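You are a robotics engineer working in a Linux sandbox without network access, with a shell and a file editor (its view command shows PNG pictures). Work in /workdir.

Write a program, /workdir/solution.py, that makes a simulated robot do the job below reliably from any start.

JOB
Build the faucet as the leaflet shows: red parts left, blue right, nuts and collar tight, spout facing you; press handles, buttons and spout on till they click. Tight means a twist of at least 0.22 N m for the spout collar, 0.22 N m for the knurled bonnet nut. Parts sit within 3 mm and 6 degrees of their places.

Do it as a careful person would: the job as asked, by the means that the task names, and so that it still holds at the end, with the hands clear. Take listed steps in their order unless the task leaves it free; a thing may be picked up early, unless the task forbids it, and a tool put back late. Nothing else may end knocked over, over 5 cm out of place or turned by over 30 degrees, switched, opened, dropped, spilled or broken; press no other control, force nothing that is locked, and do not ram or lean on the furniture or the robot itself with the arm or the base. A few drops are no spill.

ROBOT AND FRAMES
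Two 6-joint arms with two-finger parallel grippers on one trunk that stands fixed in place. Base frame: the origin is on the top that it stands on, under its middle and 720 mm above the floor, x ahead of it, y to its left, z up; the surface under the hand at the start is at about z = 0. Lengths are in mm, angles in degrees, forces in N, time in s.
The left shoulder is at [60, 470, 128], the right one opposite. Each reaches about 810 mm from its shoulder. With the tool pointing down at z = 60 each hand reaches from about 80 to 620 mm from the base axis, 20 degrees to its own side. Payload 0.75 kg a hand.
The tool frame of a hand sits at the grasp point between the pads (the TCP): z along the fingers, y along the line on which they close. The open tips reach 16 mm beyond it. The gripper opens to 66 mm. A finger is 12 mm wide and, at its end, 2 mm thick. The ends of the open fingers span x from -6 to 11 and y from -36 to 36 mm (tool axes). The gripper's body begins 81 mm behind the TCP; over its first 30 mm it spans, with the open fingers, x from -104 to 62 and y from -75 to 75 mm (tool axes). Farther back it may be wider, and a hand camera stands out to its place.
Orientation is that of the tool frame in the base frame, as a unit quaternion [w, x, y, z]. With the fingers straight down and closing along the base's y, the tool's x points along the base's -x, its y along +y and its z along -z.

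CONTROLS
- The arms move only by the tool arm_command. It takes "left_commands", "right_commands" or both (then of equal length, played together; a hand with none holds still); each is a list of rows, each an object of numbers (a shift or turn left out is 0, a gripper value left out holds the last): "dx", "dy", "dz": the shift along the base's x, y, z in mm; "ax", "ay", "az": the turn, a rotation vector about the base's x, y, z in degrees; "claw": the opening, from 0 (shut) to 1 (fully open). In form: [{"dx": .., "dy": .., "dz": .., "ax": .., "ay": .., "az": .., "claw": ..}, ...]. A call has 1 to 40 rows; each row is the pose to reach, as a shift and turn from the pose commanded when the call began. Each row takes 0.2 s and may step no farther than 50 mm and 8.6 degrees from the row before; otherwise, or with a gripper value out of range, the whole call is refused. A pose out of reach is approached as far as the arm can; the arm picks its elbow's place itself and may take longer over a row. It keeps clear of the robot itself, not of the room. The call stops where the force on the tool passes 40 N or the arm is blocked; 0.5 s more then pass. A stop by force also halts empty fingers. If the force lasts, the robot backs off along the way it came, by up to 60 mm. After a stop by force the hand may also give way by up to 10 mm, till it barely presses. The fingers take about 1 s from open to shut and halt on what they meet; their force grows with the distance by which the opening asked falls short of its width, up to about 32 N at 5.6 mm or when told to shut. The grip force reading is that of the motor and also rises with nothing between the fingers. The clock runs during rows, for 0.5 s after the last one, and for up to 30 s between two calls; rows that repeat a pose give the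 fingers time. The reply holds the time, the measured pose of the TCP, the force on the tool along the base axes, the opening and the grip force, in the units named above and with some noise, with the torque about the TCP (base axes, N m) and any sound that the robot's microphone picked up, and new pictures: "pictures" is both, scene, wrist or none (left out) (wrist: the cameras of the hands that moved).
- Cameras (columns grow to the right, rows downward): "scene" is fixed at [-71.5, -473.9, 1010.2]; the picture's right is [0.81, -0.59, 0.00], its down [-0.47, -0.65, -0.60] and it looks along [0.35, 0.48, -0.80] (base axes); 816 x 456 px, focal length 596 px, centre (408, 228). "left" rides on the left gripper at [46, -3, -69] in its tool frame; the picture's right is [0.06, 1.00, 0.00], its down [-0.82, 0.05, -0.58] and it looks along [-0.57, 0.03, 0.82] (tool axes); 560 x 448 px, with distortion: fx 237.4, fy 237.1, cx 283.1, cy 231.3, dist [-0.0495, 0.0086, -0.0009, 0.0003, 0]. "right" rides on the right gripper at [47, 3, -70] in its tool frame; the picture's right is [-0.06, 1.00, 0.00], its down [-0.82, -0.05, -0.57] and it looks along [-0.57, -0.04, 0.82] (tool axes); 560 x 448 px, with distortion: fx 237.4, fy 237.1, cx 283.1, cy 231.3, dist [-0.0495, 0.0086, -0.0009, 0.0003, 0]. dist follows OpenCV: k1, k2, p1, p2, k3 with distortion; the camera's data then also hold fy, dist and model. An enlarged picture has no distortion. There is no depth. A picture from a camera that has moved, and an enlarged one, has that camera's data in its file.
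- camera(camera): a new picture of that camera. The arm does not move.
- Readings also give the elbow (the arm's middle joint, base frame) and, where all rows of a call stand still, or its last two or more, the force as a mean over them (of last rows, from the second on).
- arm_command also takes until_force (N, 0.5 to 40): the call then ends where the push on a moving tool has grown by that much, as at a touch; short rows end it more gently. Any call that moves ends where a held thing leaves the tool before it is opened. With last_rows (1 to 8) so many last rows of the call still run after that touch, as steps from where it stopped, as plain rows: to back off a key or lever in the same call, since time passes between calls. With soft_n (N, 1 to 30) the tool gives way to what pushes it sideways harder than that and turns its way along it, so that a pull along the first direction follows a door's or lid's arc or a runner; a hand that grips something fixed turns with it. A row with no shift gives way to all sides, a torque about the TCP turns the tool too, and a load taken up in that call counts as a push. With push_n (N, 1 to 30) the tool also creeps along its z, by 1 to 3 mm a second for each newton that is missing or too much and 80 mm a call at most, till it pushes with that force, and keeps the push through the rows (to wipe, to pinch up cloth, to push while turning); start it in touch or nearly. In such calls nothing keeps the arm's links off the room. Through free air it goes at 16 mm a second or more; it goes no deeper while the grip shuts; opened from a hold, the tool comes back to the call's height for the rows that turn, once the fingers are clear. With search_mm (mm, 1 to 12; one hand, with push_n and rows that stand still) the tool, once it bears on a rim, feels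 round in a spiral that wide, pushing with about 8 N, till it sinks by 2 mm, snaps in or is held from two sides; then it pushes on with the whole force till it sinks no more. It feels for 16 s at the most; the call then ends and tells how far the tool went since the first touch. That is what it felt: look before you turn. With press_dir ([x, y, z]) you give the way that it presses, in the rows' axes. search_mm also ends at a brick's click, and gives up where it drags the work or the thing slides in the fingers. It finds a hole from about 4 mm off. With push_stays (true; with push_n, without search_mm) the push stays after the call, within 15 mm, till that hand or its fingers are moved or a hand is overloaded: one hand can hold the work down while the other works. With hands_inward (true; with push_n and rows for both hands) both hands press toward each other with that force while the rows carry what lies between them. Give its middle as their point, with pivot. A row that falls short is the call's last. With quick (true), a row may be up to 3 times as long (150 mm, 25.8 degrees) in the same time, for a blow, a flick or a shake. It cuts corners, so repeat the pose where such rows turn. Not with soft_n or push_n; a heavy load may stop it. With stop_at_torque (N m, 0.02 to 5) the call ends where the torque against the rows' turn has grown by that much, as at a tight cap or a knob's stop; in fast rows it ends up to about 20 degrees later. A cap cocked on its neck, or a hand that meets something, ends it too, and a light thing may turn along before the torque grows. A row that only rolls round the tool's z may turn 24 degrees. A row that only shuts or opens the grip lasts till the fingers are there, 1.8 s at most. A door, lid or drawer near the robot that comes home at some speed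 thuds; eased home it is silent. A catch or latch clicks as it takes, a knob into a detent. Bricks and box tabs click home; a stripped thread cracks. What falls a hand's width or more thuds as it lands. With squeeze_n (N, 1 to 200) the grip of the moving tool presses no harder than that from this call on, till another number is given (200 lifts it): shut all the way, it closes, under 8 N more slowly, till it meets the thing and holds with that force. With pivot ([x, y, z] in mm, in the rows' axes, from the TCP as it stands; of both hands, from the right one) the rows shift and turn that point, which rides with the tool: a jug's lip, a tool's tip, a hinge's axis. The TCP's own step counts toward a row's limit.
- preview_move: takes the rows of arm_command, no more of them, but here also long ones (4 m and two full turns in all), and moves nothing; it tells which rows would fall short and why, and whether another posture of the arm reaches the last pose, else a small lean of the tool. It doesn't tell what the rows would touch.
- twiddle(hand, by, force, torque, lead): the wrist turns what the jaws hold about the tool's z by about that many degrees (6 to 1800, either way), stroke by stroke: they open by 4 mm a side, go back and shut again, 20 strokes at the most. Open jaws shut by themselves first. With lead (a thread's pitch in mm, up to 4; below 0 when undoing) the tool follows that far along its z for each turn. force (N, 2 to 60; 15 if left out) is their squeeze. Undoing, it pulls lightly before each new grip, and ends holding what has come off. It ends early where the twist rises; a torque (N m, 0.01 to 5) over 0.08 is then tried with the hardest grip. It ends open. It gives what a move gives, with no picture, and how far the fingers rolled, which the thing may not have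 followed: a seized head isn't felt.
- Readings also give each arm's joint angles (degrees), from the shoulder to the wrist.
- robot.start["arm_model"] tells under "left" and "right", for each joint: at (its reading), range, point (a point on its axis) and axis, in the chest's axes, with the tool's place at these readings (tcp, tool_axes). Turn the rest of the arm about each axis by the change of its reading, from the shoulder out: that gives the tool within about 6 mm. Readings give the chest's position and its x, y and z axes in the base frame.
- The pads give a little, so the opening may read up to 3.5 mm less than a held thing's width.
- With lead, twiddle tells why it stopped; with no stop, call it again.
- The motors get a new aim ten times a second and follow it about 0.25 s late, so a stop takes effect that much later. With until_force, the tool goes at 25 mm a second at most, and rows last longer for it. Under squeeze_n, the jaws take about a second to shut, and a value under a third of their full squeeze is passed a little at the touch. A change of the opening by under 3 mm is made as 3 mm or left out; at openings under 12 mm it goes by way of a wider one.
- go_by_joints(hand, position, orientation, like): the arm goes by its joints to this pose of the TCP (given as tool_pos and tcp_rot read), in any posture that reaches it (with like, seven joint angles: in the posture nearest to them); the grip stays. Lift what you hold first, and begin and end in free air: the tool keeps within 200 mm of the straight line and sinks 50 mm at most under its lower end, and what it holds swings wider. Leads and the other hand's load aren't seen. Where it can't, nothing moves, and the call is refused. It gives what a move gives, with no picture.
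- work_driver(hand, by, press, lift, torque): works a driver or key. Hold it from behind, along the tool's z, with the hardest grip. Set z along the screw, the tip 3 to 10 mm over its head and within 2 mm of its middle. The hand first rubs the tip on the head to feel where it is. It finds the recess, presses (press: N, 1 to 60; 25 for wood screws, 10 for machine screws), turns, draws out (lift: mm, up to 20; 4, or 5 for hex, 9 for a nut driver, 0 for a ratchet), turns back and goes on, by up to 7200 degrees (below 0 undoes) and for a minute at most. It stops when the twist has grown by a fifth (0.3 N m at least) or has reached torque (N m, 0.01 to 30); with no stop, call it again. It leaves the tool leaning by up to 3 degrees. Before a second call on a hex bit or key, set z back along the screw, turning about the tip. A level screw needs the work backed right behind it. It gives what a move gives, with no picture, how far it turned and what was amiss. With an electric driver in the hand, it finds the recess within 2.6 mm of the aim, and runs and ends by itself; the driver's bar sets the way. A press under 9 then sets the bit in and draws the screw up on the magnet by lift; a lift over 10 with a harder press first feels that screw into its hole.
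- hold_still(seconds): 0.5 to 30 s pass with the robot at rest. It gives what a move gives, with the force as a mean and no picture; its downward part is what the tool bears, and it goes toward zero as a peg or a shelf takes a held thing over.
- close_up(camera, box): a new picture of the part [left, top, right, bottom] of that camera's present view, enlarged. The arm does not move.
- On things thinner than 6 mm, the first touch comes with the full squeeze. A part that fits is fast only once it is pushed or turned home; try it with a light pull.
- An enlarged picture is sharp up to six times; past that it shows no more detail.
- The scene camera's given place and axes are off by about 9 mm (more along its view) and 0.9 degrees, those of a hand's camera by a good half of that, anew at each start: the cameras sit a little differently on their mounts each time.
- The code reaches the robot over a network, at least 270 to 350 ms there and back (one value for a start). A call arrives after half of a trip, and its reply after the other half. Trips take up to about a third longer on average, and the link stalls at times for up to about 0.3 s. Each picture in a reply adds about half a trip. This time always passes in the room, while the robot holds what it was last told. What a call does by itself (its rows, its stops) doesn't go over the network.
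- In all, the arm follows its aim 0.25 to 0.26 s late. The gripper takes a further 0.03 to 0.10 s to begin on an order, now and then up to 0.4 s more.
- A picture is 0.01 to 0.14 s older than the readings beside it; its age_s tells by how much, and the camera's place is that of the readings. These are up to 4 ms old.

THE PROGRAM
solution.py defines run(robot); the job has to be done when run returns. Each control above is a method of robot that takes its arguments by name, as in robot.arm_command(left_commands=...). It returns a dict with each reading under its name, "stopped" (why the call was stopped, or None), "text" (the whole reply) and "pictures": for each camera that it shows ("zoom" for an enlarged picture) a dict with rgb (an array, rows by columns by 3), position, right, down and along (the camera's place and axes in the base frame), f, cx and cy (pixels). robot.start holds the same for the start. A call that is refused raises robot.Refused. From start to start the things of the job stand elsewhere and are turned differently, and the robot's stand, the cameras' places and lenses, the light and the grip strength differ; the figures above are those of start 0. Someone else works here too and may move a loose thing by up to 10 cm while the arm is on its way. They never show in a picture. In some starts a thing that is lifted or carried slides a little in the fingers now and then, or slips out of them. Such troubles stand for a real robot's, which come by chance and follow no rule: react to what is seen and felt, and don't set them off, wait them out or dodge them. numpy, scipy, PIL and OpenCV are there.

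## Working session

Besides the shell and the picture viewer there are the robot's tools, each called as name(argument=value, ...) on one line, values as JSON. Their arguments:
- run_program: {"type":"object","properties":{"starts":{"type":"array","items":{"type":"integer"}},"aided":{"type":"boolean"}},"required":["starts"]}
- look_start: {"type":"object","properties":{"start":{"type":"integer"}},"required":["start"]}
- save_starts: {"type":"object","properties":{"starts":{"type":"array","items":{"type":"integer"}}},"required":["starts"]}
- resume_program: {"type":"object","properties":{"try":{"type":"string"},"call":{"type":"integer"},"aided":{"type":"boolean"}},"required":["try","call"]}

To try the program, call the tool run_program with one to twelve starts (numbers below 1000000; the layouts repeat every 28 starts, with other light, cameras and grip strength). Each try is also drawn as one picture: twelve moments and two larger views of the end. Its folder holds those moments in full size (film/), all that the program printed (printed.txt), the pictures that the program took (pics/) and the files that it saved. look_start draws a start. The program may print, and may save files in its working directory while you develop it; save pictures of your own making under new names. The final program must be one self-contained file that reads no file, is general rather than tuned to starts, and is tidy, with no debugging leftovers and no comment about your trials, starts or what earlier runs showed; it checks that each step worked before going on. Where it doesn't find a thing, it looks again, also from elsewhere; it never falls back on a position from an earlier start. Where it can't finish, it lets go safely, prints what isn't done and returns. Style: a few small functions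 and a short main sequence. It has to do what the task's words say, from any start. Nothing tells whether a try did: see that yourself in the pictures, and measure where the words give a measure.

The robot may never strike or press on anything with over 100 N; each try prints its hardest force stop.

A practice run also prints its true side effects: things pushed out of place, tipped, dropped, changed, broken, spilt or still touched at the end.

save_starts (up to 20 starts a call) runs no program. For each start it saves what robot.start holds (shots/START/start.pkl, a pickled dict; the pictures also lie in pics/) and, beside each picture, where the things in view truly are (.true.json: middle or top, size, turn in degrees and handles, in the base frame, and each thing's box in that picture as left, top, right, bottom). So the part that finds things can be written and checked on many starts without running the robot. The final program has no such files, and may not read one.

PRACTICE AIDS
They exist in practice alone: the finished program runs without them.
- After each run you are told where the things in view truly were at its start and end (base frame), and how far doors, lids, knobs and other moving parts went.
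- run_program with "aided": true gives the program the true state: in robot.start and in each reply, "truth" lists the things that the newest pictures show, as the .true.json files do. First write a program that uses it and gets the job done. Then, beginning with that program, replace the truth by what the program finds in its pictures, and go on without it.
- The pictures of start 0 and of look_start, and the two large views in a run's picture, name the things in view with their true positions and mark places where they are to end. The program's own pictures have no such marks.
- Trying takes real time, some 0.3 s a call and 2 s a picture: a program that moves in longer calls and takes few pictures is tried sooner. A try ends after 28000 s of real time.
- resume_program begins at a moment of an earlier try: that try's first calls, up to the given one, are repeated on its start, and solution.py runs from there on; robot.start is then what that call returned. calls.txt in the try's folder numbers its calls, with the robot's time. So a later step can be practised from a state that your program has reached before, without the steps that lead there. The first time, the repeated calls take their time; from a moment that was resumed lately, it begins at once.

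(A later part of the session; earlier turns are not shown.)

```bash
cd /workdir; cat dev/src/c_parts.py dev/src/d_arm.py
```

```text
# ---------------------------------------------------------------- the things

SLAB_HEIGHT, SIDE = 50, 100
SLAB_EDGES = np.vstack([
    frame_of(-46, SIDE, 8.35, 20.35, RED, 3), frame_of(-46, -SIDE, 8.35, 20.35, BLUE, 3),
    ring(10.8, 27, -YELLOW, y=SIDE), ring(8.85, 40, -YELLOW), ring(10.8, 27, -YELLOW, y=-SIDE)])
LABELS = np.vstack([box((-55, y - 21, -1), (-37, y + 21, 0)) for y in (-SIDE, SIDE)])
SLAB_RIM = frame_of(0, 0, 59.5, 169.2, COOL, 9)
SLAB_RIM[:, 9:] = np.cross(UP, SLAB_RIM[:, 3:6])
SLAB_CLOUD = np.vstack([box((-60, -170, -30), (60, 170, 0), 5), tube(15, 0, 40)]
                       + [box((-80, y - 20, -SLAB_HEIGHT), (80, y + 20, -29), 5) for y in (-140, 140)]
                       + [tube(15, 0, 27) + (0, y, 0) for y in (-SIDE, SIDE)])


def slab_edges(eye):
    return np.vstack([SLAB_EDGES, SLAB_RIM])


def plate_edges(eye):
    """The plate's x axis points to its square end."""
    round_end = ring(27.4, 12, CHROME, x=-107, count=72)[20:53]
    corners = ring(11.4, 12, CHROME, x=123, y=16, count=40)[1:10], ring(11.4, 12, CHROME, x=123, y=-16, count=40)[31:]
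    sides = [line((-105 * s, -27.4 * s, 12), (105 * s, -27.4 * s, 12), CHROME, 24) for s in (1, -1)]
    holes = [ring(15.7, 12, -CHROME, x=x, count=24) for x in (-SIDE, 0, SIDE)]
    return np.vstack([round_end, *corners, *sides, *holes, line((134.4, -15, 12), (134.4, 15, 12), CHROME, 6)])


COLLAR_EDGES = Lathe((14.7, 0), (20.5, 0), (20.5, 28), (14.7, 28))
NUT_EDGES = Lathe((14.5, 0), (18.6, 0), (18.4, 19), (8.9, 19), (8.9, 14.6), (14.5, 14.6))
DOME_EDGES = Lathe((20.2, 0), (24.8, 0), (24.3, 20), (23.5, 24.5), (21.3, 28.5), (17.7, 31), (12, 32), (9.2, 32),
                   (9.2, 27.5), (15, 25), (20.2, 18))
CARTRIDGE_EDGES = Lathe((0, 0), (9.2, 0), (10.2, 1), (10.2, 25.8), (8.45, 25.8), (8.45, 39.4), (5.85, 39.4),
                        (5.85, 64.5), (4.75, 66), (0, 66), grooves=((10.2, 5), (10.2, 19)))
BUTTON_EDGES = Lathe((0, 0), (6, 0), (6, 7.4), (10.55, 7.4), (10.55, 15.8), (7, 17.5), (0, 18.5))
HUB_EDGES = Lathe((6.8, 0), (12.8, 0), (12.7, 33.4), (12.1, 34), (6.6, 34), (6.6, 26.6), (0, 26.6), (0, 21), (6.8, 21))
SPOKE_EDGES = Lathe((0, 10), (4.2, 10), (4.2, 21), (5.9, 23.5), (5.9, 26.5), (4.6, 28.8), (0, 29.1))
SPOKES = [about('z', angle) @ pose((0, 0, 26), (0, 90, 0)) for angle in (0, 90, 180, 270)]


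def handle_edges(eye):
    hub, spokes = HUB_EDGES(eye), np.vstack([placed(SPOKE_EDGES, spoke)(eye) for spoke in SPOKES])[::2]
    for spoke in SPOKES:
        hub = hub[~SPOKE_EDGES.hides(carry(inv(spoke), hub[:, :3]), carry(inv(spoke), eye))]
    return np.vstack([hub, spokes[~HUB_EDGES.hides(spokes[:, :3], eye)]])


def spout_axis(step):
    """The middle line of the spout, from the top of its sleeve to its outlet, which lies toward x."""
    arc, riser = np.arange(0, np.pi + 0.15, step / 55), np.arange(78, 154, step)
    x, z = np.r_[0 * riser, 55 - 55 * np.cos(arc)], np.r_[riser, 154.5 + 55 * np.sin(arc)]
    return np.c_[x, 0 * x, z]


SLEEVE_EDGES = Lathe((0, 29.5), (13.8, 29.5), (13.8, 69.5), (9, 79), (0, 79), upto=74)
OUTLET_EDGES = placed(Lathe((0, 0), (10.5, 0), (10.5, 16.5), (8.9, 16.5), (8.9, 30), (0, 30), upto=17), pose((110, 0, 126)))


def spout_edges(eye):
    rows, middle = np.vstack([SLEEVE_EDGES(eye), OUTLET_EDGES(eye), pipe(spout_axis(4), 8.9, eye)]), spout_axis(4) - eye
    sights = rows[:, :3] - eye
    along = unit(sights) @ middle.T
    behind = (norm(middle, axis=1) ** 2 - along ** 2 < 8 ** 2) & (along < norm(sights, axis=1, keepdims=True) - 10)
    return rows[~behind.any(1)]


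def block_edges(eye):
    holes = [ring(radius, 22, -LIGHT, x, y, 12) for x, radius in ((-86, 10.5), (-23, 6)) for y in (-27.5, 27.5)]
    return np.vstack([frame_of(-55.5, 0, 54, 49.5, LIGHT, 8, 22), frame_of(82, 0, 26, 49.5, LIGHT, 8, 39), *holes])


def leaflet_edges(eye):
    corners = (134, 210, 265), (0, 210, 0), (0, -210, 0), (134, -210, 265)
    return np.vstack([line(a, b, COOL, 30, (-1, 0, 0.5)) for a, b in zip(corners, corners[1:])])


@dataclass(eq=False)
class Kind:
    name: str
    colour: str
    mark: float             # height at which that shows
    cloud: np.ndarray
    edges: object
    grip: tuple = ()        # height for the middle of the pads, and the opening that is read there
    waist: tuple = ()       # the same for turning it over
    rests: tuple = (0,)     # leans of its axis at which it can rest
    offset: float = 3.5     # of its axis along the tool's x
    spins: tuple = (0,)     # turns of the hand about its axis that suit it
    period: int = 15        # the least turn about its axis that makes no difference
    sunk: float = 0         # how deep it stands in its holder

    @property
    def height(self):
        return self.cloud[:, 2].max()

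    @property
    def round(self):
        return self.period < 90

    def rest(self, frame):
        return min(self.rests, key=lambda lean: abs(lean - tilt(frame)))

    def leans(self, frame):
        """Whether it must be leaning on something."""
        return abs(tilt(frame) - self.rest(frame)) > 6

    def middle(self, frame):
        """The point about which it turns on a level top."""
        return carry(frame, (0, 0, self.height / 2 * (self.rest(frame) > 0)))

    def resting(self, place, bearing=0, lean=0):
        """Its pose on a level top, with its middle over a place."""
        frame = about('z', bearing) @ about('y', lean) @ about('z', self.spins[0] * (lean > 0))
        return pose(place - np.r_[self.middle(frame)[:2], carry(frame, self.cloud)[:, 2].min()]) @ frame


def cartridge(colour):
    return Kind(f'{colour} cartridge', colour, 14, np.vstack([tube(10, 0, 39), tube(6, 39, 66)]), CARTRIDGE_EDGES,
                (52, 10.5), (19, 19.4), (0, 90))


def button(colour):
    return Kind(f'{colour} button', colour, 14, np.vstack([tube(6, 0, 7), tube(10.5, 7, 18.5)]), BUTTON_EDGES,
                (18.8, 19.3), (11, 19.3), (0, 90, 180))


PLATE = Kind('deck plate', 'grey', 12, box((-135, -28, 0), (135, 28, 12)), plate_edges, (11, 55.2), spins=(0, 180), period=360)
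COLLAR = Kind('collar', 'grey', 26, tube(21, 0, 28), COLLAR_EDGES, (16, 40.3), (14, 40.3), (0, 90), 0)
NUT = Kind('nut', 'brass', 14, tube(19, 0, 19), NUT_EDGES, (13, 36.3), (9.5, 36.3), (0, 90, 180), 0)
DOME = Kind('dome', 'grey', 27, tube(24.5, 0, 32), DOME_EDGES, (12, 48.1), (13, 48.1), (0, 90, 180))
HANDLE_CLOUD = np.vstack([tube(12.5, 0, 34)] + [carry(spoke, tube(5.7, 16, 28)) for spoke in SPOKES])
HANDLE = Kind('handle', 'grey', 28, HANDLE_CLOUD, handle_edges, (30, 26.3), (26, 30), (0, 61.5, 180), 4, (45,), 90)
RED_CARTRIDGE, BLUE_CARTRIDGE = cartridge('red'), cartridge('blue')
RED_BUTTON, BLUE_BUTTON = button('red'), button('blue')
SPOUT_CLOUD = np.vstack([tube(8, 0, 29), tube(14, 29, 72), tube(10.5, 126, 143) + (110, 0, 0)]
                        + [spout_axis(7) + 9 * side for side in np.r_[np.eye(3), -np.eye(3)]])
SPOUT = Kind('spout', '', 0, SPOUT_CLOUD, spout_edges, (150, 17), period=360, sunk=29)
BLOCK_CLOUD = np.vstack([box((-110, -50, 0), (-2, 50, 22)), box((-2, -50, 0), (56, 50, 12)), box((56, -50, 0), (108, 50, 39))])
BLOCK = Kind('block', 'pale', 25, BLOCK_CLOUD, block_edges, period=360)
LEAFLET_CLOUD = np.array([(x + (134 - x) * z / 265, y, z) for x, y, z in grid((0, 193), range(-210, 211, 10), range(0, 271, 9))])
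LEAFLET = Kind('leaflet', '', 0, LEAFLET_CLOUD, leaflet_edges)
SOCKET = pose((83, 0, 10), (0, 0, -90)) @ about('y', 2)
KIT = (BLOCK, PLATE, RED_CARTRIDGE, BLUE_CARTRIDGE, RED_BUTTON, BLUE_BUTTON, NUT, NUT, COLLAR, DOME, DOME, HANDLE, HANDLE)


@dataclass(eq=False)
class Thing:
    kind: Kind
    pose: np.ndarray
    share: float = 1        # of its edges that were seen when it was found
    fitted: bool = False
    clicked: bool = False
    turned: float = 0       # how far it has been screwed on

    def cloud(self):
        return carry(self.pose, self.kind.cloud)


def fit_thing(view, kind, frame, spread, origin=np.eye(4)):
    """Fits a thing's pose. The spread is along and about the axes of origin, which is given in the thing's frame."""
    fit = locate(view, placed(kind.edges, inv(origin)), frame @ origin, spread)
    fit.pose = fit.pose @ inv(origin)
    return fit


def fit_resting(view, kind, frame, shift, rise=0.5):
    """Fits a thing that may have slid and turned on a level top."""
    lying = 0 < kind.rest(frame) < 180
    turn = shift * (3.5 if lying or kind is HANDLE else 0 if kind.round else 0.05 if kind is SPOUT else 0.4)
    spread = (shift, shift, shift / 2, shift, shift, shift) if kind.leans(frame) else (shift, shift, rise, 0.3, 0.3, turn)
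    return fit_thing(view, kind, frame, spread, inv(frame) @ pose(kind.middle(frame)))


# ---------------------------------------------------------------- the arms

DOWN = about('y', 180)
UPPER_ARM, FOREARM, WRIST = np.array([60.0, 0, 300]), 300, 200
LOWEST, HIGHEST = np.array([-170, -98, 35, -165, 8, -168]), np.array([170, 66, 172, 165, 121, 168])
PALM, BERTH = (0, 0, -60), 144      # the robot keeps this point of the hand so far from the shoulder
FULL_OPENING, TIP, HARDEST = 66, 16, 200
FINGER_OUTLINE = np.array([(-2, -0.5, 17), (10, -0.5, 17), (10, 2, 17), (12.5, 14, -4), (15, 23, -21), (18, 37, -32),
                           (16, 42, -40), (9, 42, -48), (-8, 58, -61), (-28, 58, -66), (-28, 5, -66)])
FINGER = np.vstack([grid(np.linspace(-2 - 26 * t, 10 + 18 * t, 3 + int(4 * t)),
                         np.linspace(0, 3 + 30 * min(1.5 * t, 1), 2 + int(3 * t)), [TIP - 80 * t])
                    for t in np.linspace(0, 1, 11)])
HAND = np.vstack([box((-36, -76, -112), (32, 76, -80), 14), box((-105, -26, -142), (-30, 26, -98), 14),
                  box((40, -12, -95), (66, 12, -58), 12), box((-32, -32, -230), (32, 32, -112), 22)])
ELBOW = grid((-30, 80), (-35, 35), (240, 325))
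# How far off the readings may be: joint zeros, droop under gravity, camera mount, shoulder place.
ERROR_SPREAD = np.r_[1, 1, 1, 2.5, 2.5, 2.5, 0.01, 0.3, 0.3, 0.3, 0.3, 0.01, 6, 6, 6, 0.5, 0.5, 0.5, 1.5, 1.5, 1]


def forward(joints):
    """The tool's pose from the shoulder."""
    forearm = about('z', joints[0]) @ about('y', joints[1] + joints[2])
    tool = forearm @ about('z', joints[3]) @ about('y', joints[4]) @ about('z', joints[5])
    tool[:3, 3] = elbow(joints) + FOREARM * forearm[:3, 2] + WRIST * tool[:3, 2]
    return tool


def elbow(joints):
    return carry(about('z', joints[0]) @ about('y', joints[1]), UPPER_ARM)


def backward(tool):
    """The joint angles, elbow up, for a pose from the shoulder."""
    wrist = tool[:3, 3] - WRIST * tool[:3, 2]
    span, upper = norm(wrist), norm(UPPER_ARM)
    lean, up, down = np.degrees(np.arccos(np.clip(
        [wrist[2] / span, (upper ** 2 + span ** 2 - FOREARM ** 2) / (2 * upper * span),
         (FOREARM ** 2 + span ** 2 - upper ** 2) / (2 * FOREARM * span)], -1, 1)))
    shoulder = lean - up - heading(UPPER_ARM[::-2])
    rest = about('y', -lean - down) @ about('z', -heading(wrist)) @ tool
    return np.array([heading(wrist), shoulder, lean + down - shoulder, heading(rest[:2, 2]), tilt(rest),
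                     heading(rest[2, :2] * (-1, 1))])


def droop(joints):
    q = np.radians(joints)
    pitch = q[1] + q[2]
    return np.sin([0, q[1], pitch, q[3], pitch + q[4], 0])


def play(joints):
    """How far each joint trails its command by friction, which at the shoulder grows with the reach."""
    return np.array([0.08, 0.15 + norm(forward(joints)[:2, 3]) / 680, 0.42, 0.15, 0.15, 0.12])


def sag(joints):
    """How far each joint's command lies above where the arm's weight leaves it."""
    return np.array([0, -norm(forward(joints)[:2, 3]) / 430, -0.3, 0, -0.15, 0])


def finger_edges(opening):
    strokes = (((11.6, 13.5, -4), (10.7, 1.6, 9.3), 14), ((8.4, 0, TIP), (0.5, 0, TIP), 6),
               ((-2.55, 0.27, 13), (-17.5, 4.3, -30), 20))
    rows = []
    for (start, end, count), side in itertools.product(strokes, (1, -1)):
        ends = (np.array([start, end]) + (0, opening / 2, 0)) * (1, side, 1)
        rows.append(line(*ends[::side], -LIGHT, count, facing=0))
    return np.vstack(rows)


class Link:
    """The robot's controls, keeping the newest readings."""

    def __init__(self, robot):
        self.robot, self.readings = robot, robot.start

    def __call__(self, control, **arguments):
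        try:
            reply = getattr(self.robot, control)(**arguments)
        except self.robot.Refused as refusal:
            raise Trouble(f'{control} was refused: {refusal}') from None
        if 'left_tool_pos' in reply:
            self.readings = reply
        return reply


class Arm:
    """One arm with its camera. Poses are true ones, as far as the calibration in `error` knows."""

    def __init__(self, link, side):
        self.link, self.side, self.sign = link, side, 1 if side == 'left' else -1
        self.shoulder = np.add(link.readings['arm_model'][side]['point'][1], link.readings['chest position'])
        self.error = np.zeros(len(ERROR_SPREAD))
        self.sightings, self.tried = [], []
        self.slack = np.zeros(6)
        self.load = self.hold = self.grip = self.origin = self.free_level = None
        self.lens = {key: link.readings['pictures'][side][key] for key in ('f', 'cx', 'cy')}

    def reading(self, name):
        return np.array(self.link.readings[f'{self.side}_{name}'])

    def joints(self):
        """The joint angles as read, sharpened by the finer reading of the tool's place."""
        angles = np.delete(self.reading('joint angles'), 2)
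        angles[[0, 3, 5]] *= -self.sign
        tool = forward(angles)
        tool[:3, 3] = self.reading('tool_pos') - self.shoulder
        return angles + wrap(backward(tool) - angles)

    def tool(self, joints=None, error=None):
        joints = self.joints() if joints is None else joints
        error = self.error if error is None else error
        return pose(self.shoulder + error[18:]) @ forward(joints + error[:6] + error[6:12] * droop(joints))

    def mount(self, error=None):
        error = self.error if error is None else error
        usual = pose((47, -3 * self.sign, -70), (-1.05 * self.sign, -35.1, -3.35 * self.sign))
        return moved(usual @ about('z', 90), error[12:18])

    def joints_for(self, tool):
        joints = backward(pose(-self.shoulder - self.error[18:]) @ tool)
        return joints - self.error[:6] - self.error[6:12] * droop(joints)

    def reaches(self, tool):
        joints = self.joints_for(tool)
        return (joints > LOWEST).all() and (joints < HIGHEST).all() and norm(carry(forward(joints), PALM)) > BERTH

    def load_pose(self):
        return self.tool() @ self.hold

    def opening(self):
        return float(self.reading('grip_width'))

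    def feels(self, grip):
        """Whether the shut fingers have something between them that is as wide as the grip expects."""
        return abs(self.opening() - grip.width) < 4.5 and self.reading('grasp_force') > 8

    def body(self, tool, opening):
        """Points on the fingers, the hand, the forearm and the elbow."""
        finger, joints = FINGER + (0, opening / 2, 0), self.joints_for(tool)
        upper = pose(self.shoulder) @ about('z', joints[0]) @ about('y', joints[1])
        forearm = np.linspace(carry(upper, UPPER_ARM), carry(tool, (0, 0, -WRIST)), 12)[2:] - (0, 0, 35)
        return np.vstack([carry(tool, np.vstack([finger, finger * (1, -1, 1), HAND])), forearm, carry(upper, ELBOW)])

    def send(self, steps, opening=None, **options):
        rows = [dict(zip(('dx', 'dy', 'dz', 'ax', 'ay', 'az'), map(float, step))) for step in steps]
        if opening is not None:
            for row in rows:
                row['claw'] = min(opening / FULL_OPENING, 1.0)
        reply = self.link('arm_command', **{f'{self.side}_commands': rows}, **options)
        if self.load and 'snap' in str(reply.get('heard')):
            self.load.clicked = True
        return reply

    def steer(self, stops, opening=None, **options):
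        """Goes through joint angles, a row each, leading every joint by the play that its friction makes."""
        start, slack, lag = self.joints(), self.slack, play(stops[-1])
        aims = [start + sag(start) + slack]
        for before, joints in zip([start, *stops], stops):
            way = np.sign(joints - before)
            slack = np.where(abs(joints - before) > 0.04, way * np.maximum(lag, way * slack), slack)
            aim = joints + sag(joints) + slack
            aims.extend(np.linspace(aims[-1], aim, strides(forward(aim), forward(aims[-1]), 47, 8.2) + 1)[1:])
        reply = self.send([difference(forward(aim), forward(aims[0])) for aim in aims[1:]], opening, **options)
        wound = np.clip(slack + stops[-1] - self.joints(), -lag - 0.6, lag + 0.6)
        idle = np.minimum(abs(self.joints() - start), abs(stops[-1] - start)) < 0.12
        self.slack = np.where(idle, wound, np.clip(slack, -lag, lag)) * (not reply['stopped'])
        return reply

    def roll(self, angle, rest=0, **options):
        """Turns the wrist alone, and rests for some rows."""
        angles = np.r_[np.linspace(0, angle, int(abs(angle) / 8) + 2)[1:], [angle] * rest]
        return self.steer(self.joints() + np.outer(angles, np.eye(6)[5]), **options)

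    def slide(self, goal, pace=10, **options):
        """Goes straight to the goal."""
        start, end = forward(self.joints()), forward(self.joints_for(goal))
        shares = np.linspace(0, 1, strides(end, start, pace, 5) + 1)[1:]
        return self.steer([backward(moved(start, share * difference(end, start))) for share in shares], **options)

    def follow(self, route, pace, opening=None):
        """Goes through a list of joint angles."""
        stops = [self.joints()]
        for goal in route:
            for count in itertools.count(1):
                leg = np.linspace(stops[-1], goal, count + 1)
                tools = [forward(joints) for joints in leg]
                if all(strides(b, a, pace, 6.2) == 1 for a, b in zip(tools, tools[1:])):
                    break
            stops.extend(leg[1:] if abs(goal - leg[0]).max() > 0.01 else [])
        for first in range(1, len(stops), 26):
            reply = self.steer(stops[first:first + 26], opening)
            if reply['stopped']:
                raise Trouble(f'the {self.side} arm was stopped: {reply["stopped"]}')

    def settle(self, start, goal, tolerance=1.3):
        """Comes to the goal from about the start in equal steps of every joint, so that none of them sticks."""
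        joints = self.joints_for(goal)
        lead = self.joints_for(start) - joints
        lead[[0, 3, 5]] = np.where(lead[[0, 3, 5]] < -0.3, -1, 1) * (1.3, 2.0, 1.8)
        for _ in range(3):
            for rest in (1, 0.5, 0):
                self.follow([joints + rest * lead], 20 if rest == 1 else 4)
            if norm((inv(goal) @ self.tool())[:2, 3]) < tolerance:
                break

    def set_opening(self, opening, **options):
        return self.send([np.zeros(6)], opening, **options)

    def view(self, picture, masked=True, joints=None):
        tool = self.tool(joints)
        view = View(picture, tool @ self.mount())
        for side in (1, -1) if masked else ():
            view.cover(carry(tool, (FINGER_OUTLINE + (0, self.opening() / 2, 0)) * (1, side, 1)))
        view.free[-20:] &= 'dist' not in picture
        return view

    def picture(self):
        return self.send([np.zeros(6)], pictures='wrist')['pictures'][self.side]

    def zoom(self, points, margin=14):
        """An enlarged view of the place where some points are."""
        local = carry(inv(self.tool() @ self.mount()), points)
        pixels = local[:, :2] / np.maximum(local[:, 2:], 3) * self.lens['f'] + (self.lens['cx'], self.lens['cy'])
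        half = np.clip((np.ptp(pixels, axis=0) / 2 + margin).dot(np.diag([1, 1.25])).max(), 48, 270) * np.array([1, 0.8])
        middle = np.clip((pixels.min(0) + pixels.max(0)) / 2, half, (560, 448) - half)
        part = [int(v) for v in np.r_[middle - half, middle + half]]
        return self.view(self.link('close_up', camera=self.side, box=part)['pictures']['zoom'])
```

```bash
cd /workdir; cat dev/src/e_world.py dev/src/f_calib.py dev/src/g_find.py
```

```text
# ---------------------------------------------------------------- the workplace and ways through it

POST = np.vstack([tube(62, 0, 50), tube(52, 50, 110)] + [tube(32, z, z + 40) - (0.25 * (z - 110), 0, 0) for z in range(110, 600, 40)])
ARM_BASE = np.vstack([tube(102, 0, 20), tube(58, 20, 80), tube(48, 80, 170)])
WALL = grid(np.arange(-100, 760, 12), [0], np.arange(0, 620, 12))
FENCE = grid([745], np.arange(-1000, 900, 12), np.arange(0, 620, 12))
UNKNOWN = grid(np.arange(120, 760, 12), np.arange(-800, 760, 12), [0])


class World:
    """The arms, the slab's pose and the things that have been found."""

    def __init__(self, robot):
        link = Link(robot)
        self.arms = [Arm(link, 'left'), Arm(link, 'right')]
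        self.slab = None
        self.things, self.pictures = [], []
        self.wall = -585        # the table is known to be free this far to the right
        self.ceiling = 268      # the height of what may stand on it unseen
        self.lost_at = None

    def missing(self, wanted=KIT):
        kinds = [thing.kind for thing in self.things]
        return [kind for kind in dict.fromkeys(wanted) if kinds.count(kind) < KIT.count(kind)]

    def add(self, thing):
        """Keeps a find, unless it is known already or surer ones make up the kit. The block comes with the spout."""
        twins = [twin for twin in self.things if twin.kind is thing.kind and not twin.fitted]
        if all(norm(twin.pose[:2, 3] - thing.pose[:2, 3]) > 45 for twin in twins):
            surplus = thing.kind not in self.missing()
            self.things += [thing] + [Thing(SPOUT, thing.pose @ SOCKET)] * (thing.kind is BLOCK and not surplus)
            if surplus:
                self.things.remove(thing if thing.kind is BLOCK else min(twins + [thing], key=lambda twin: twin.share))

    def forget(self, thing):
        if not thing.fitted:
            self.lost_at = thing.pose[:3, 3]
            self.things = [other for other in self.things if other is not thing and (thing.kind, other.kind) != (SPOUT, BLOCK)]

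    def fixtures(self, slab=SLAB_CLOUD):
        clouds = [POST] + [ARM_BASE + arm.shoulder * (1, 1, 0) for arm in self.arms]
        return clouds if self.slab is None else clouds + [carry(self.slab, slab)]

    def obstacles(self, without=()):
        clouds = [FENCE, WALL + (0, self.wall, 0), *self.fixtures()]
        clouds += [thing.cloud() for thing in self.things if thing not in without]
        return cKDTree(np.vstack(clouds + [UNKNOWN + (0, 0, self.ceiling)] * bool(self.ceiling)))


def clearance(obstacles, points, most=40):
    return min(obstacles.query(points, distance_upper_bound=most)[0].min(), most)


def overhead(arm, tool, height):
    """Joint angles that lift the tool to a height, drawn toward the shoulder as far as it has to be."""
    tool = raised(tool, max(height - tool[2, 3], 0))
    inward = (arm.shoulder - tool[:3, 3]) * (1, 1, 0)
    options = np.array([arm.joints_for(pose(share * inward) @ tool) for share in np.arange(0, 0.6, 0.02)])
    allowed = np.clip(options, LOWEST, HIGHEST)
    return allowed[np.argmin(norm(options - allowed, axis=1) + 0.1 * np.arange(len(options)))]


def fly(world, arm, goal, opening=None):
    """Takes the hand to a pose over the lowest way that is clear."""
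    obstacles, start = world.obstacles([arm.load]), arm.tool()
    load = carry(arm.hold, arm.load.kind.cloud) if arm.load else np.zeros((0, 3))

    def room(tool):
        points = np.vstack([arm.body(tool, max(arm.opening(), opening or 0)), carry(tool, load)])
        return min(clearance(obstacles, points), points[:, 2].min())

    ends, choices = np.array([room(start), room(goal)]), []
    for height in (0, 130, 180, 240, 300, 350, 400, 460)[int(norm(difference(goal, start)[:2]) > 60):]:
        route = [arm.joints(), overhead(arm, start, height), overhead(arm, goal, height), arm.joints_for(goal)]
        tools = [arm.tool(joints) for a, b in zip(route, route[1:])
                 for joints in np.linspace(a, b, int(abs(b - a).max() / 3) + 2)]
        away = np.array([[norm(tool[:3, 3] - end[:3, 3]) for end in (start, goal)] for tool in tools])
        needed = np.minimum((ends + away / 4).min(1), 30)
        choices.append((min(room(tool) - need for tool, need in zip(tools, needed)), route))
        if choices[-1][0] > -4:
            break
    arm.follow(max(choices, key=lambda choice: choice[0])[1][1:], 28 if arm.load else 32, opening)
    if norm(arm.tool()[:3, 3] - goal[:3, 3]) > 14:
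        arm.slide(goal)


def park(world, arm):
    home = pose(arm.shoulder * (1, 1, 0) + (280, -20 * arm.sign, 350)) @ DOWN
    fly(world, arm, home)


def travel(world, arm, goal, opening=None):
    for other in world.arms:
        if other is not arm and other.sign * other.tool()[1, 3] < 380:
            park(world, other)
    fly(world, arm, goal, opening)


def viewpoint(world, arm, target, distance, out=0, aside=0, roll=0):
    """A free pose from which the camera has the target above the fingers, near the leans asked for."""
    bearing, obstacles = about('z', heading(target - arm.shoulder)), world.obstacles()
    sight = arm.mount()[:3, 3], np.array([-0.17, 0, 0.985])
    changes = grid(np.arange(-20, 71, 10), (0, -15, 15), (0, -30, 30, -60, 60, -90, 90), (1, 1.2, 1.45, 1.75, 2.1, 2.5))
    for more, side, turn, scale in changes[np.argsort(abs(changes - (0, 0, 0, 1)) @ (1, 1, 0.3, 70))]:
        tool = bearing @ about('y', -out - more + 10) @ about('x', aside + side) @ DOWN @ about('z', roll + turn)
        tool[:3, 3] = target - carry(tool, sight[0] + sight[1] * distance * scale)
        if arm.reaches(tool) and tool[2, 3] > world.ceiling + 32:
            points = arm.body(tool, FULL_OPENING)
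            if clearance(obstacles, points) > 28 and points[:, 2].min() > 30:
                return tool
    raise Trouble(f'no place to look from at {np.round(target)}')


# ---------------------------------------------------------------- calibration

def note_sighting(arm, view, fit, joints, floor):
    """Keeps the pose in the camera of the slab, or of the fingers if no joint angles are given."""
    spread = inv(fit.weight + 1e-3 * np.eye(6)) + np.diag(np.square(floor))
    arm.sightings.append((joints, inv(view.eye) @ fit.pose, np.linalg.cholesky(inv(spread)).T))


def calibrate(world):
    """Fits both arms' errors and the slab's place to all sightings."""
    def misses(values):
        slab = pose((*values[:2], SLAB_HEIGHT), (0, 0, values[2]))
        result = [(values[:3] - (290, 0, 0)) / (50, 500, 5)]
        for arm, error in zip(world.arms, values[3:].reshape(2, -1)):
            result.append(error / ERROR_SPREAD)
            for joints, seen, weight in arm.sightings:
                found = arm.mount(error) @ seen
                if joints is not None:
                    found = inv(slab) @ arm.tool(joints, error) @ found
                result.append(weight @ difference(found, pose()))
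        return np.concatenate(result)

    start = np.r_[(290, 0) if world.slab is None else world.slab[:2, 3], 0, world.arms[0].error, world.arms[1].error]
    values = least_squares(misses, start, loss='soft_l1', f_scale=2, x_scale='jac', max_nfev=8).x
    world.slab = pose((*values[:2], SLAB_HEIGHT), (0, 0, values[2]))
    for arm, error in zip(world.arms, values[3:].reshape(2, -1)):
        arm.error = error


def sight_fingers(arm, picture):
    view, rows = arm.view(picture, masked=False), finger_edges(arm.opening())
    guess = seek(view, lambda eye: rows, arm.tool(), (6, 6, 8, 0, 0, 0))
    fit = Fit(view, lambda eye: rows, guess, (6, 6, 6, 0.4, 0.4, 0.4))
    if fit.share > 0.5:
        note_sighting(arm, view, fit, None, (0.5, 0.3, 0.5, 0.5, 0.5, 0.5))
        arm.error[12:15] = (inv(fit.pose) @ view.eye)[:3, 3] - arm.mount(0 * arm.error)[:3, 3]
    return fit.share > 0.5


def sight_slab(world, arm, picture):
    view = arm.view(picture)
    known = sum(joints is not None for joints, _, _ in arm.sightings)
    guess = world.slab if known else spot_slab(view)
    scale = 1 if known < 3 else 0.3
    guess = seek(view, slab_edges, guess, np.array([12, 12, 12, 3, 3, 2.5]) * scale, rounds=7)
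    fit = Fit(view, slab_edges, guess, (20, 20, 20, 5, 5, 5))
    good = fit.share > 0.42 and fit.count > 70
    if good:
        note_sighting(arm, view, fit, arm.joints(), (0.2, 0.2, 0.2, 0.04, 0.04, 0.04))
        calibrate(world)
    return good


def study_slab(world, arm, looks):
    """Takes sightings of the slab: each look is a place along it, a distance, two leans and a roll."""
    for along, distance, out, aside, roll in looks:
        target = np.array([290, 60 * arm.sign - 60 + along, SLAB_HEIGHT]) if world.slab is None \
            else carry(world.slab, (-10, along * arm.sign, 0))
        travel(world, arm, viewpoint(world, arm, target, distance, out, aside * arm.sign, roll * arm.sign))
        picture = arm.picture()
        if sum(joints is None for joints, _, _ in arm.sightings) < 2:
            sight_fingers(arm, picture)
        sight_slab(world, arm, picture)
        world.pictures.append((arm, arm.joints(), picture))


HIGH_LOOKS = ((0, 370, 10, 0, -45), (0, 370, 10, -15, 40), (30, 370, 20, 15, -110), (0, 370, 25, 0, 110))
LOW_LOOKS = ((50, 200, 10, 0, -40), (0, 220, 10, 20, 60), (0, 200, 20, -20, -130), (-50, 200, 10, 0, 10),
             (50, 220, -10, 0, 130))


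# ---------------------------------------------------------------- finding things

PLACES = grid(range(0, 561, 40), range(-800, 701, 40), [15])


def table_pixels(view, wall):
    """The pixels that look down on the working part of the table."""
    places = view.cast(grid(range(448), range(560))[:, ::-1], 15).reshape(448, 560, 3)
    steep = norm(places - view.eye[:3, 3], axis=2) < 1.75 * view.eye[2, 3]
    return steep & (view.free > 0) & ((places > (-80, wall, 0)) & (places < (650, 770, 99))).all(2)


def colours(view):
    """Which pixels are pale, red, blue, grey or brass, judged against the wood of the table round them."""
    red, green, blue = np.log(cv2.GaussianBlur(view.rgb, (0, 0), 0.7) + 8).transpose(2, 0, 1)
    shades = np.dstack([red - blue, 0.58 * red - green + 0.42 * blue, green])
    wood = (abs(red - blue - 0.6) < 0.35) & table_pixels(view, -1000)
    shades -= np.median(shades[wood], axis=0) if wood.any() else (0.55, 0, 4.5)
    wood = (wood & (abs(shades) < (0.22, 0.06, 0.7)).all(2)).astype(np.float32)
    shades -= cv2.blur(shades * wood[..., None], (171, 171)) / (cv2.blur(wood, (171, 171))[..., None] + 0.05)
    warm, pink, light = shades.transpose(2, 0, 1)
    return {'pale': (light > 0.3) & (warm > -0.42), 'red': (pink > 0.18) & (warm > -0.1), 'blue': warm < -1.0,
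            'grey': (abs(warm + 0.6) < 0.32) & (abs(pink) < 0.1),
            'brass': ((pink < -0.08) | (light > 0.4)) & (warm > -0.3)}


def spot_slab(view):
    x, y = np.arange(150, 430, 4.0), np.arange(-560, 400, 4.0)
    pixels = view.project(grid(x, y, [SLAB_HEIGHT])).reshape(len(x), len(y), 2)
    flat = {name: sample((mask * view.free).astype(np.float32), pixels) for name, mask in colours(view).items()}
    score = cv2.blur(flat['grey'], (85, 30))
    for name, side in (('red', SIDE), ('blue', -SIDE)):
        label = cv2.dilate(cv2.blur(flat[name], (8, 3)), np.ones((5, 7)))
        score = score + np.roll(cv2.GaussianBlur(label, (0, 0), 2), (11, -side // 4), (0, 1))
    row, column = np.unravel_index(score.argmax(), score.shape)
    return pose((x[row], y[column], SLAB_HEIGHT))


def free_width(world, view):
    """How far to the right the table is seen to go on."""
    y = np.arange(world.wall, -1100, -10)
    pixels = view.project(grid(range(150, 700, 10), y, [0])).reshape(-1, len(y), 2)
    seen = sample(view.free, pixels)
    wood = seen * sample(1 - colours(view)['grey'].astype(np.uint8), pixels)
    return y[max(np.argmin(np.r_[wood.sum(0) > np.maximum(0.6 * seen.sum(0), 12), False]) - 1, 0)]


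def in_sight(eye, view):
    """Which places on the table a camera with the picture frame of a view would show well from a pose."""
    local = carry(inv(eye), PLACES)
    pixels = local[:, :2] / np.maximum(local[:, 2:], 3) * view.focus + view.centre
    roomy = cv2.erode(view.free, np.ones((41, 41)), borderValue=0)
    return (sample(roomy, pixels[None])[0] > 0) & (norm(local, axis=1) < 1.45 * eye[2, 3])


def patches(mask, frame):
    """The pixels of each patch in a mask, and whether it lies wholly within a frame."""
    count, labels = cv2.connectedComponents(cv2.dilate(mask.astype(np.uint8), np.ones((5, 5))))
    inner = cv2.erode(frame.astype(np.uint8), np.ones((7, 7)), borderValue=0) > 0
    pieces = sorted((mask & (labels == label) for label in range(1, count)), key=np.sum, reverse=True)
    return [(np.argwhere(piece)[:, ::-1], inner[piece].all()) for piece in pieces if piece.sum() > 15]


def grounded(world, eye, kind, frame):
    """A pose moved along the line of sight to where the thing would rest on something."""
    tops = [thing.cloud() for thing in world.things if thing.kind in (PLATE, BLOCK)]
    tops = np.vstack(tops + [carry(world.slab, box((-60, -170, -1), (60, 170, 0)))])
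    foot = np.r_[kind.middle(frame)[:2], carry(frame, kind.cloud)[:, 2].min()]
    options = foot + np.outer(np.arange(64) - foot[2], foot - eye) / (foot - eye)[2]
    gaps = [place[2] - tops[norm(tops[:, :2] - place[:2], axis=1) < 5.7, 2].max(initial=0) for place in options]
    return pose(options[np.argmin(8 * np.abs(gaps) + abs(options[:, 2] - foot[2]))] - foot) @ frame


def guesses(view, kind, pixels):
    """Upright poses of a thing that would suit a patch of pixels."""
    centre, sides, angle = cv2.minAreaRect(view.cast(pixels, kind.mark)[:, :2].astype(np.float32))
    length, width = np.ptp(kind.cloud[:, :2], axis=0)
    if length < 100:
        return [pose((*centre, 0))] if 0.5 * length < max(sides) < length + 30 and min(sides) > 0.3 * width else []
    return [pose((*centre, 0), (0, 0, angle + 90 * quarter)) @ pose((end * (length - sides[quarter % 2]) / 2, 0, 0))
            for quarter in range(4) for end in (1, -1)
            if 90 < sides[quarter % 2] < length + 50 and -12 < sides[1 - quarter % 2] - width < 40]


def toppled(view, kind, upright):
    """The other poses in which a thing would show at the same place in a view."""
    pixel = view.project(carry(upright, [(0, 0, kind.mark)]))
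    for lean in kind.rests[1:]:
        for bearing in range(0, 360, 60 if lean < 180 else 360):
            frame = kind.resting(upright[:3, 3], bearing, lean)
            mark = carry(frame, (0, 0, min(kind.mark + 6, kind.height / 2)))
            yield pose(view.cast(pixel, mark[2])[0] - mark) @ frame


def identify(view, tries, doubt):
    """The thing that suits a view best, or None. Some kinds are tried at given poses. If the share of their
    edges that is seen leaves doubt, they are tried toppled there too, and at last leaning."""
    fits = [(kind, fit_resting(view, kind, guess, 7, 3)) for kind, guess in tries]
    if max(fit.share for _, fit in fits) < doubt:
        fits += [(kind, fit_resting(view, kind, frame, 7, 3)) for kind, guess in tries for frame in toppled(view, kind, guess)]
    if max(fit.share for _, fit in fits) < min(doubt, 0.45):
        fits += [(kind, fit_thing(view, kind, fit.pose, (4, 4, 4, 16, 16, 16), pose((0, 0, kind.height / 2))))
                 for kind, fit in sorted(fits, key=lambda find: -find[1].score)[:10] if kind.waist]
    finds = []
    for kind, fit in fits:
        trust = np.interp(fit.share, (0.6, 0.68), (0.82, 1.3)) if tilt(fit.pose) > 6 else 1
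        if fit.share * trust > 0.36:
            finds.append((fit.score * trust, Thing(kind, fit.pose, fit.share * trust)))
    return max(finds, key=lambda find: find[0], default=(0, None))[1]


def scan(world, arm, wanted):
    """Adds the things in a new picture to the world, and returns the places that need no other look."""
    view = arm.view(arm.picture())
    world.wall = free_width(world, view)
    table, done = table_pixels(view, world.wall + 15), in_sight(view.eye, view)
    for colour, mask in colours(view).items():
        flat, slab = ((PLATE, BLOCK), LABELS) if colour in ('red', 'blue') else ((), SLAB_CLOUD)
        hidden = view.shadow(world.fixtures(slab) + [thing.cloud() for thing in world.things if thing.kind not in flat])
        for pixels, whole in patches(mask & table & ~hidden, table):
            tries = [(kind, guess) for kind in dict.fromkeys(KIT) if kind.colour == colour
                     for guess in guesses(view, kind, pixels)]
            if any(kind in world.missing(wanted) for kind, _ in tries):
                cloud = np.vstack([carry(guess, kind.cloud) for kind, guess in tries])
                found = whole and identify(arm.zoom(cloud), tries, 0 if BLOCK in world.missing() else 0.47)
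                if found:
                    found.pose = grounded(world, view.eye[:3, 3], found.kind, found.pose)
                    world.add(found)
                else:
                    done &= cKDTree(view.cast(pixels, 15)).query(PLACES)[0] > 50
    return done & (sample(hidden.astype(np.uint8), view.project(PLACES)[None])[0] == 0)


def lookouts(world):
    """Poses of either hand high over the table, each with the places that it would show."""
    found = []
    for arm in world.arms:
        view = arm.view(arm.link.robot.start['pictures'][arm.side])
        for bearing, reach, lean, roll in grid(range(-120, 121, 20), (180, 280, 380, 460), (-20, 0, 20), range(-140, 141, 70)):
            tool = pose(arm.shoulder * (1, 1, 0), (0, 0, bearing)) @ pose((reach, 0, 290), (0, lean, 0)) @ DOWN @ about('z', roll)
            if arm.reaches(tool) and arm.sign * tool[1, 3] > -80:
                found.append((arm, tool, in_sight(tool @ arm.mount(), view)))
    return found


def search(world, wanted, near=None, looks=16):
    """Looks over the table till nothing wanted is missing, always from where most new places are seen."""
    world.ceiling = 0
    options, interest = lookouts(world), 1.0 * (world.obstacles().query(PLACES)[0] > 15)
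    if near is not None:
        interest *= 0.03 + np.exp(-(norm(PLACES[:, :2] - near[:2], axis=1) / 130) ** 2)
    for _ in range(looks):
        if not world.missing(wanted):
            break
        world.ceiling = 235 if BLOCK in world.missing() else 110
        obstacles, hands = world.obstacles(), {arm: arm.tool() for arm in world.arms}
        options.sort(key=lambda option: interest @ (option[2] & (PLACES[:, 1] > world.wall))
                     / (3 + norm(difference(option[1], hands[option[0]]) / (400, 400, 400, 150, 150, 150))))
        while clearance(obstacles, options[-1][0].body(options[-1][1], FULL_OPENING)) < 30:
            options.pop()
        arm, tool, expected = options.pop()
        travel(world, arm, tool, FULL_OPENING)
        interest = interest * np.where(scan(world, arm, wanted), 0.02, np.where(expected, 0.4, 1))
    world.ceiling = 0


def survey(world):
    """Calibrates the arms from high up and finds the tall things, then does so from near by and finds all."""
    for looks, wanted in ((HIGH_LOOKS, [BLOCK]), (LOW_LOOKS, KIT)):
        for arm in world.arms[::-1]:
            study_slab(world, arm, looks)
        fits = []
        for arm, joints, picture in world.pictures:
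            view = arm.view(picture, joints=joints)
            world.wall = free_width(world, view)
            fits.append(locate(view, leaflet_edges, pose((490, world.slab[1, 3], 0)), (35, 50, 0, 0, 0, 3)))
        world.things = [Thing(LEAFLET, max(fits, key=lambda fit: fit.count).pose)]
        search(world, wanted, world.slab[:3, 3] - (0, 280, 0) if looks is HIGH_LOOKS else None)
```

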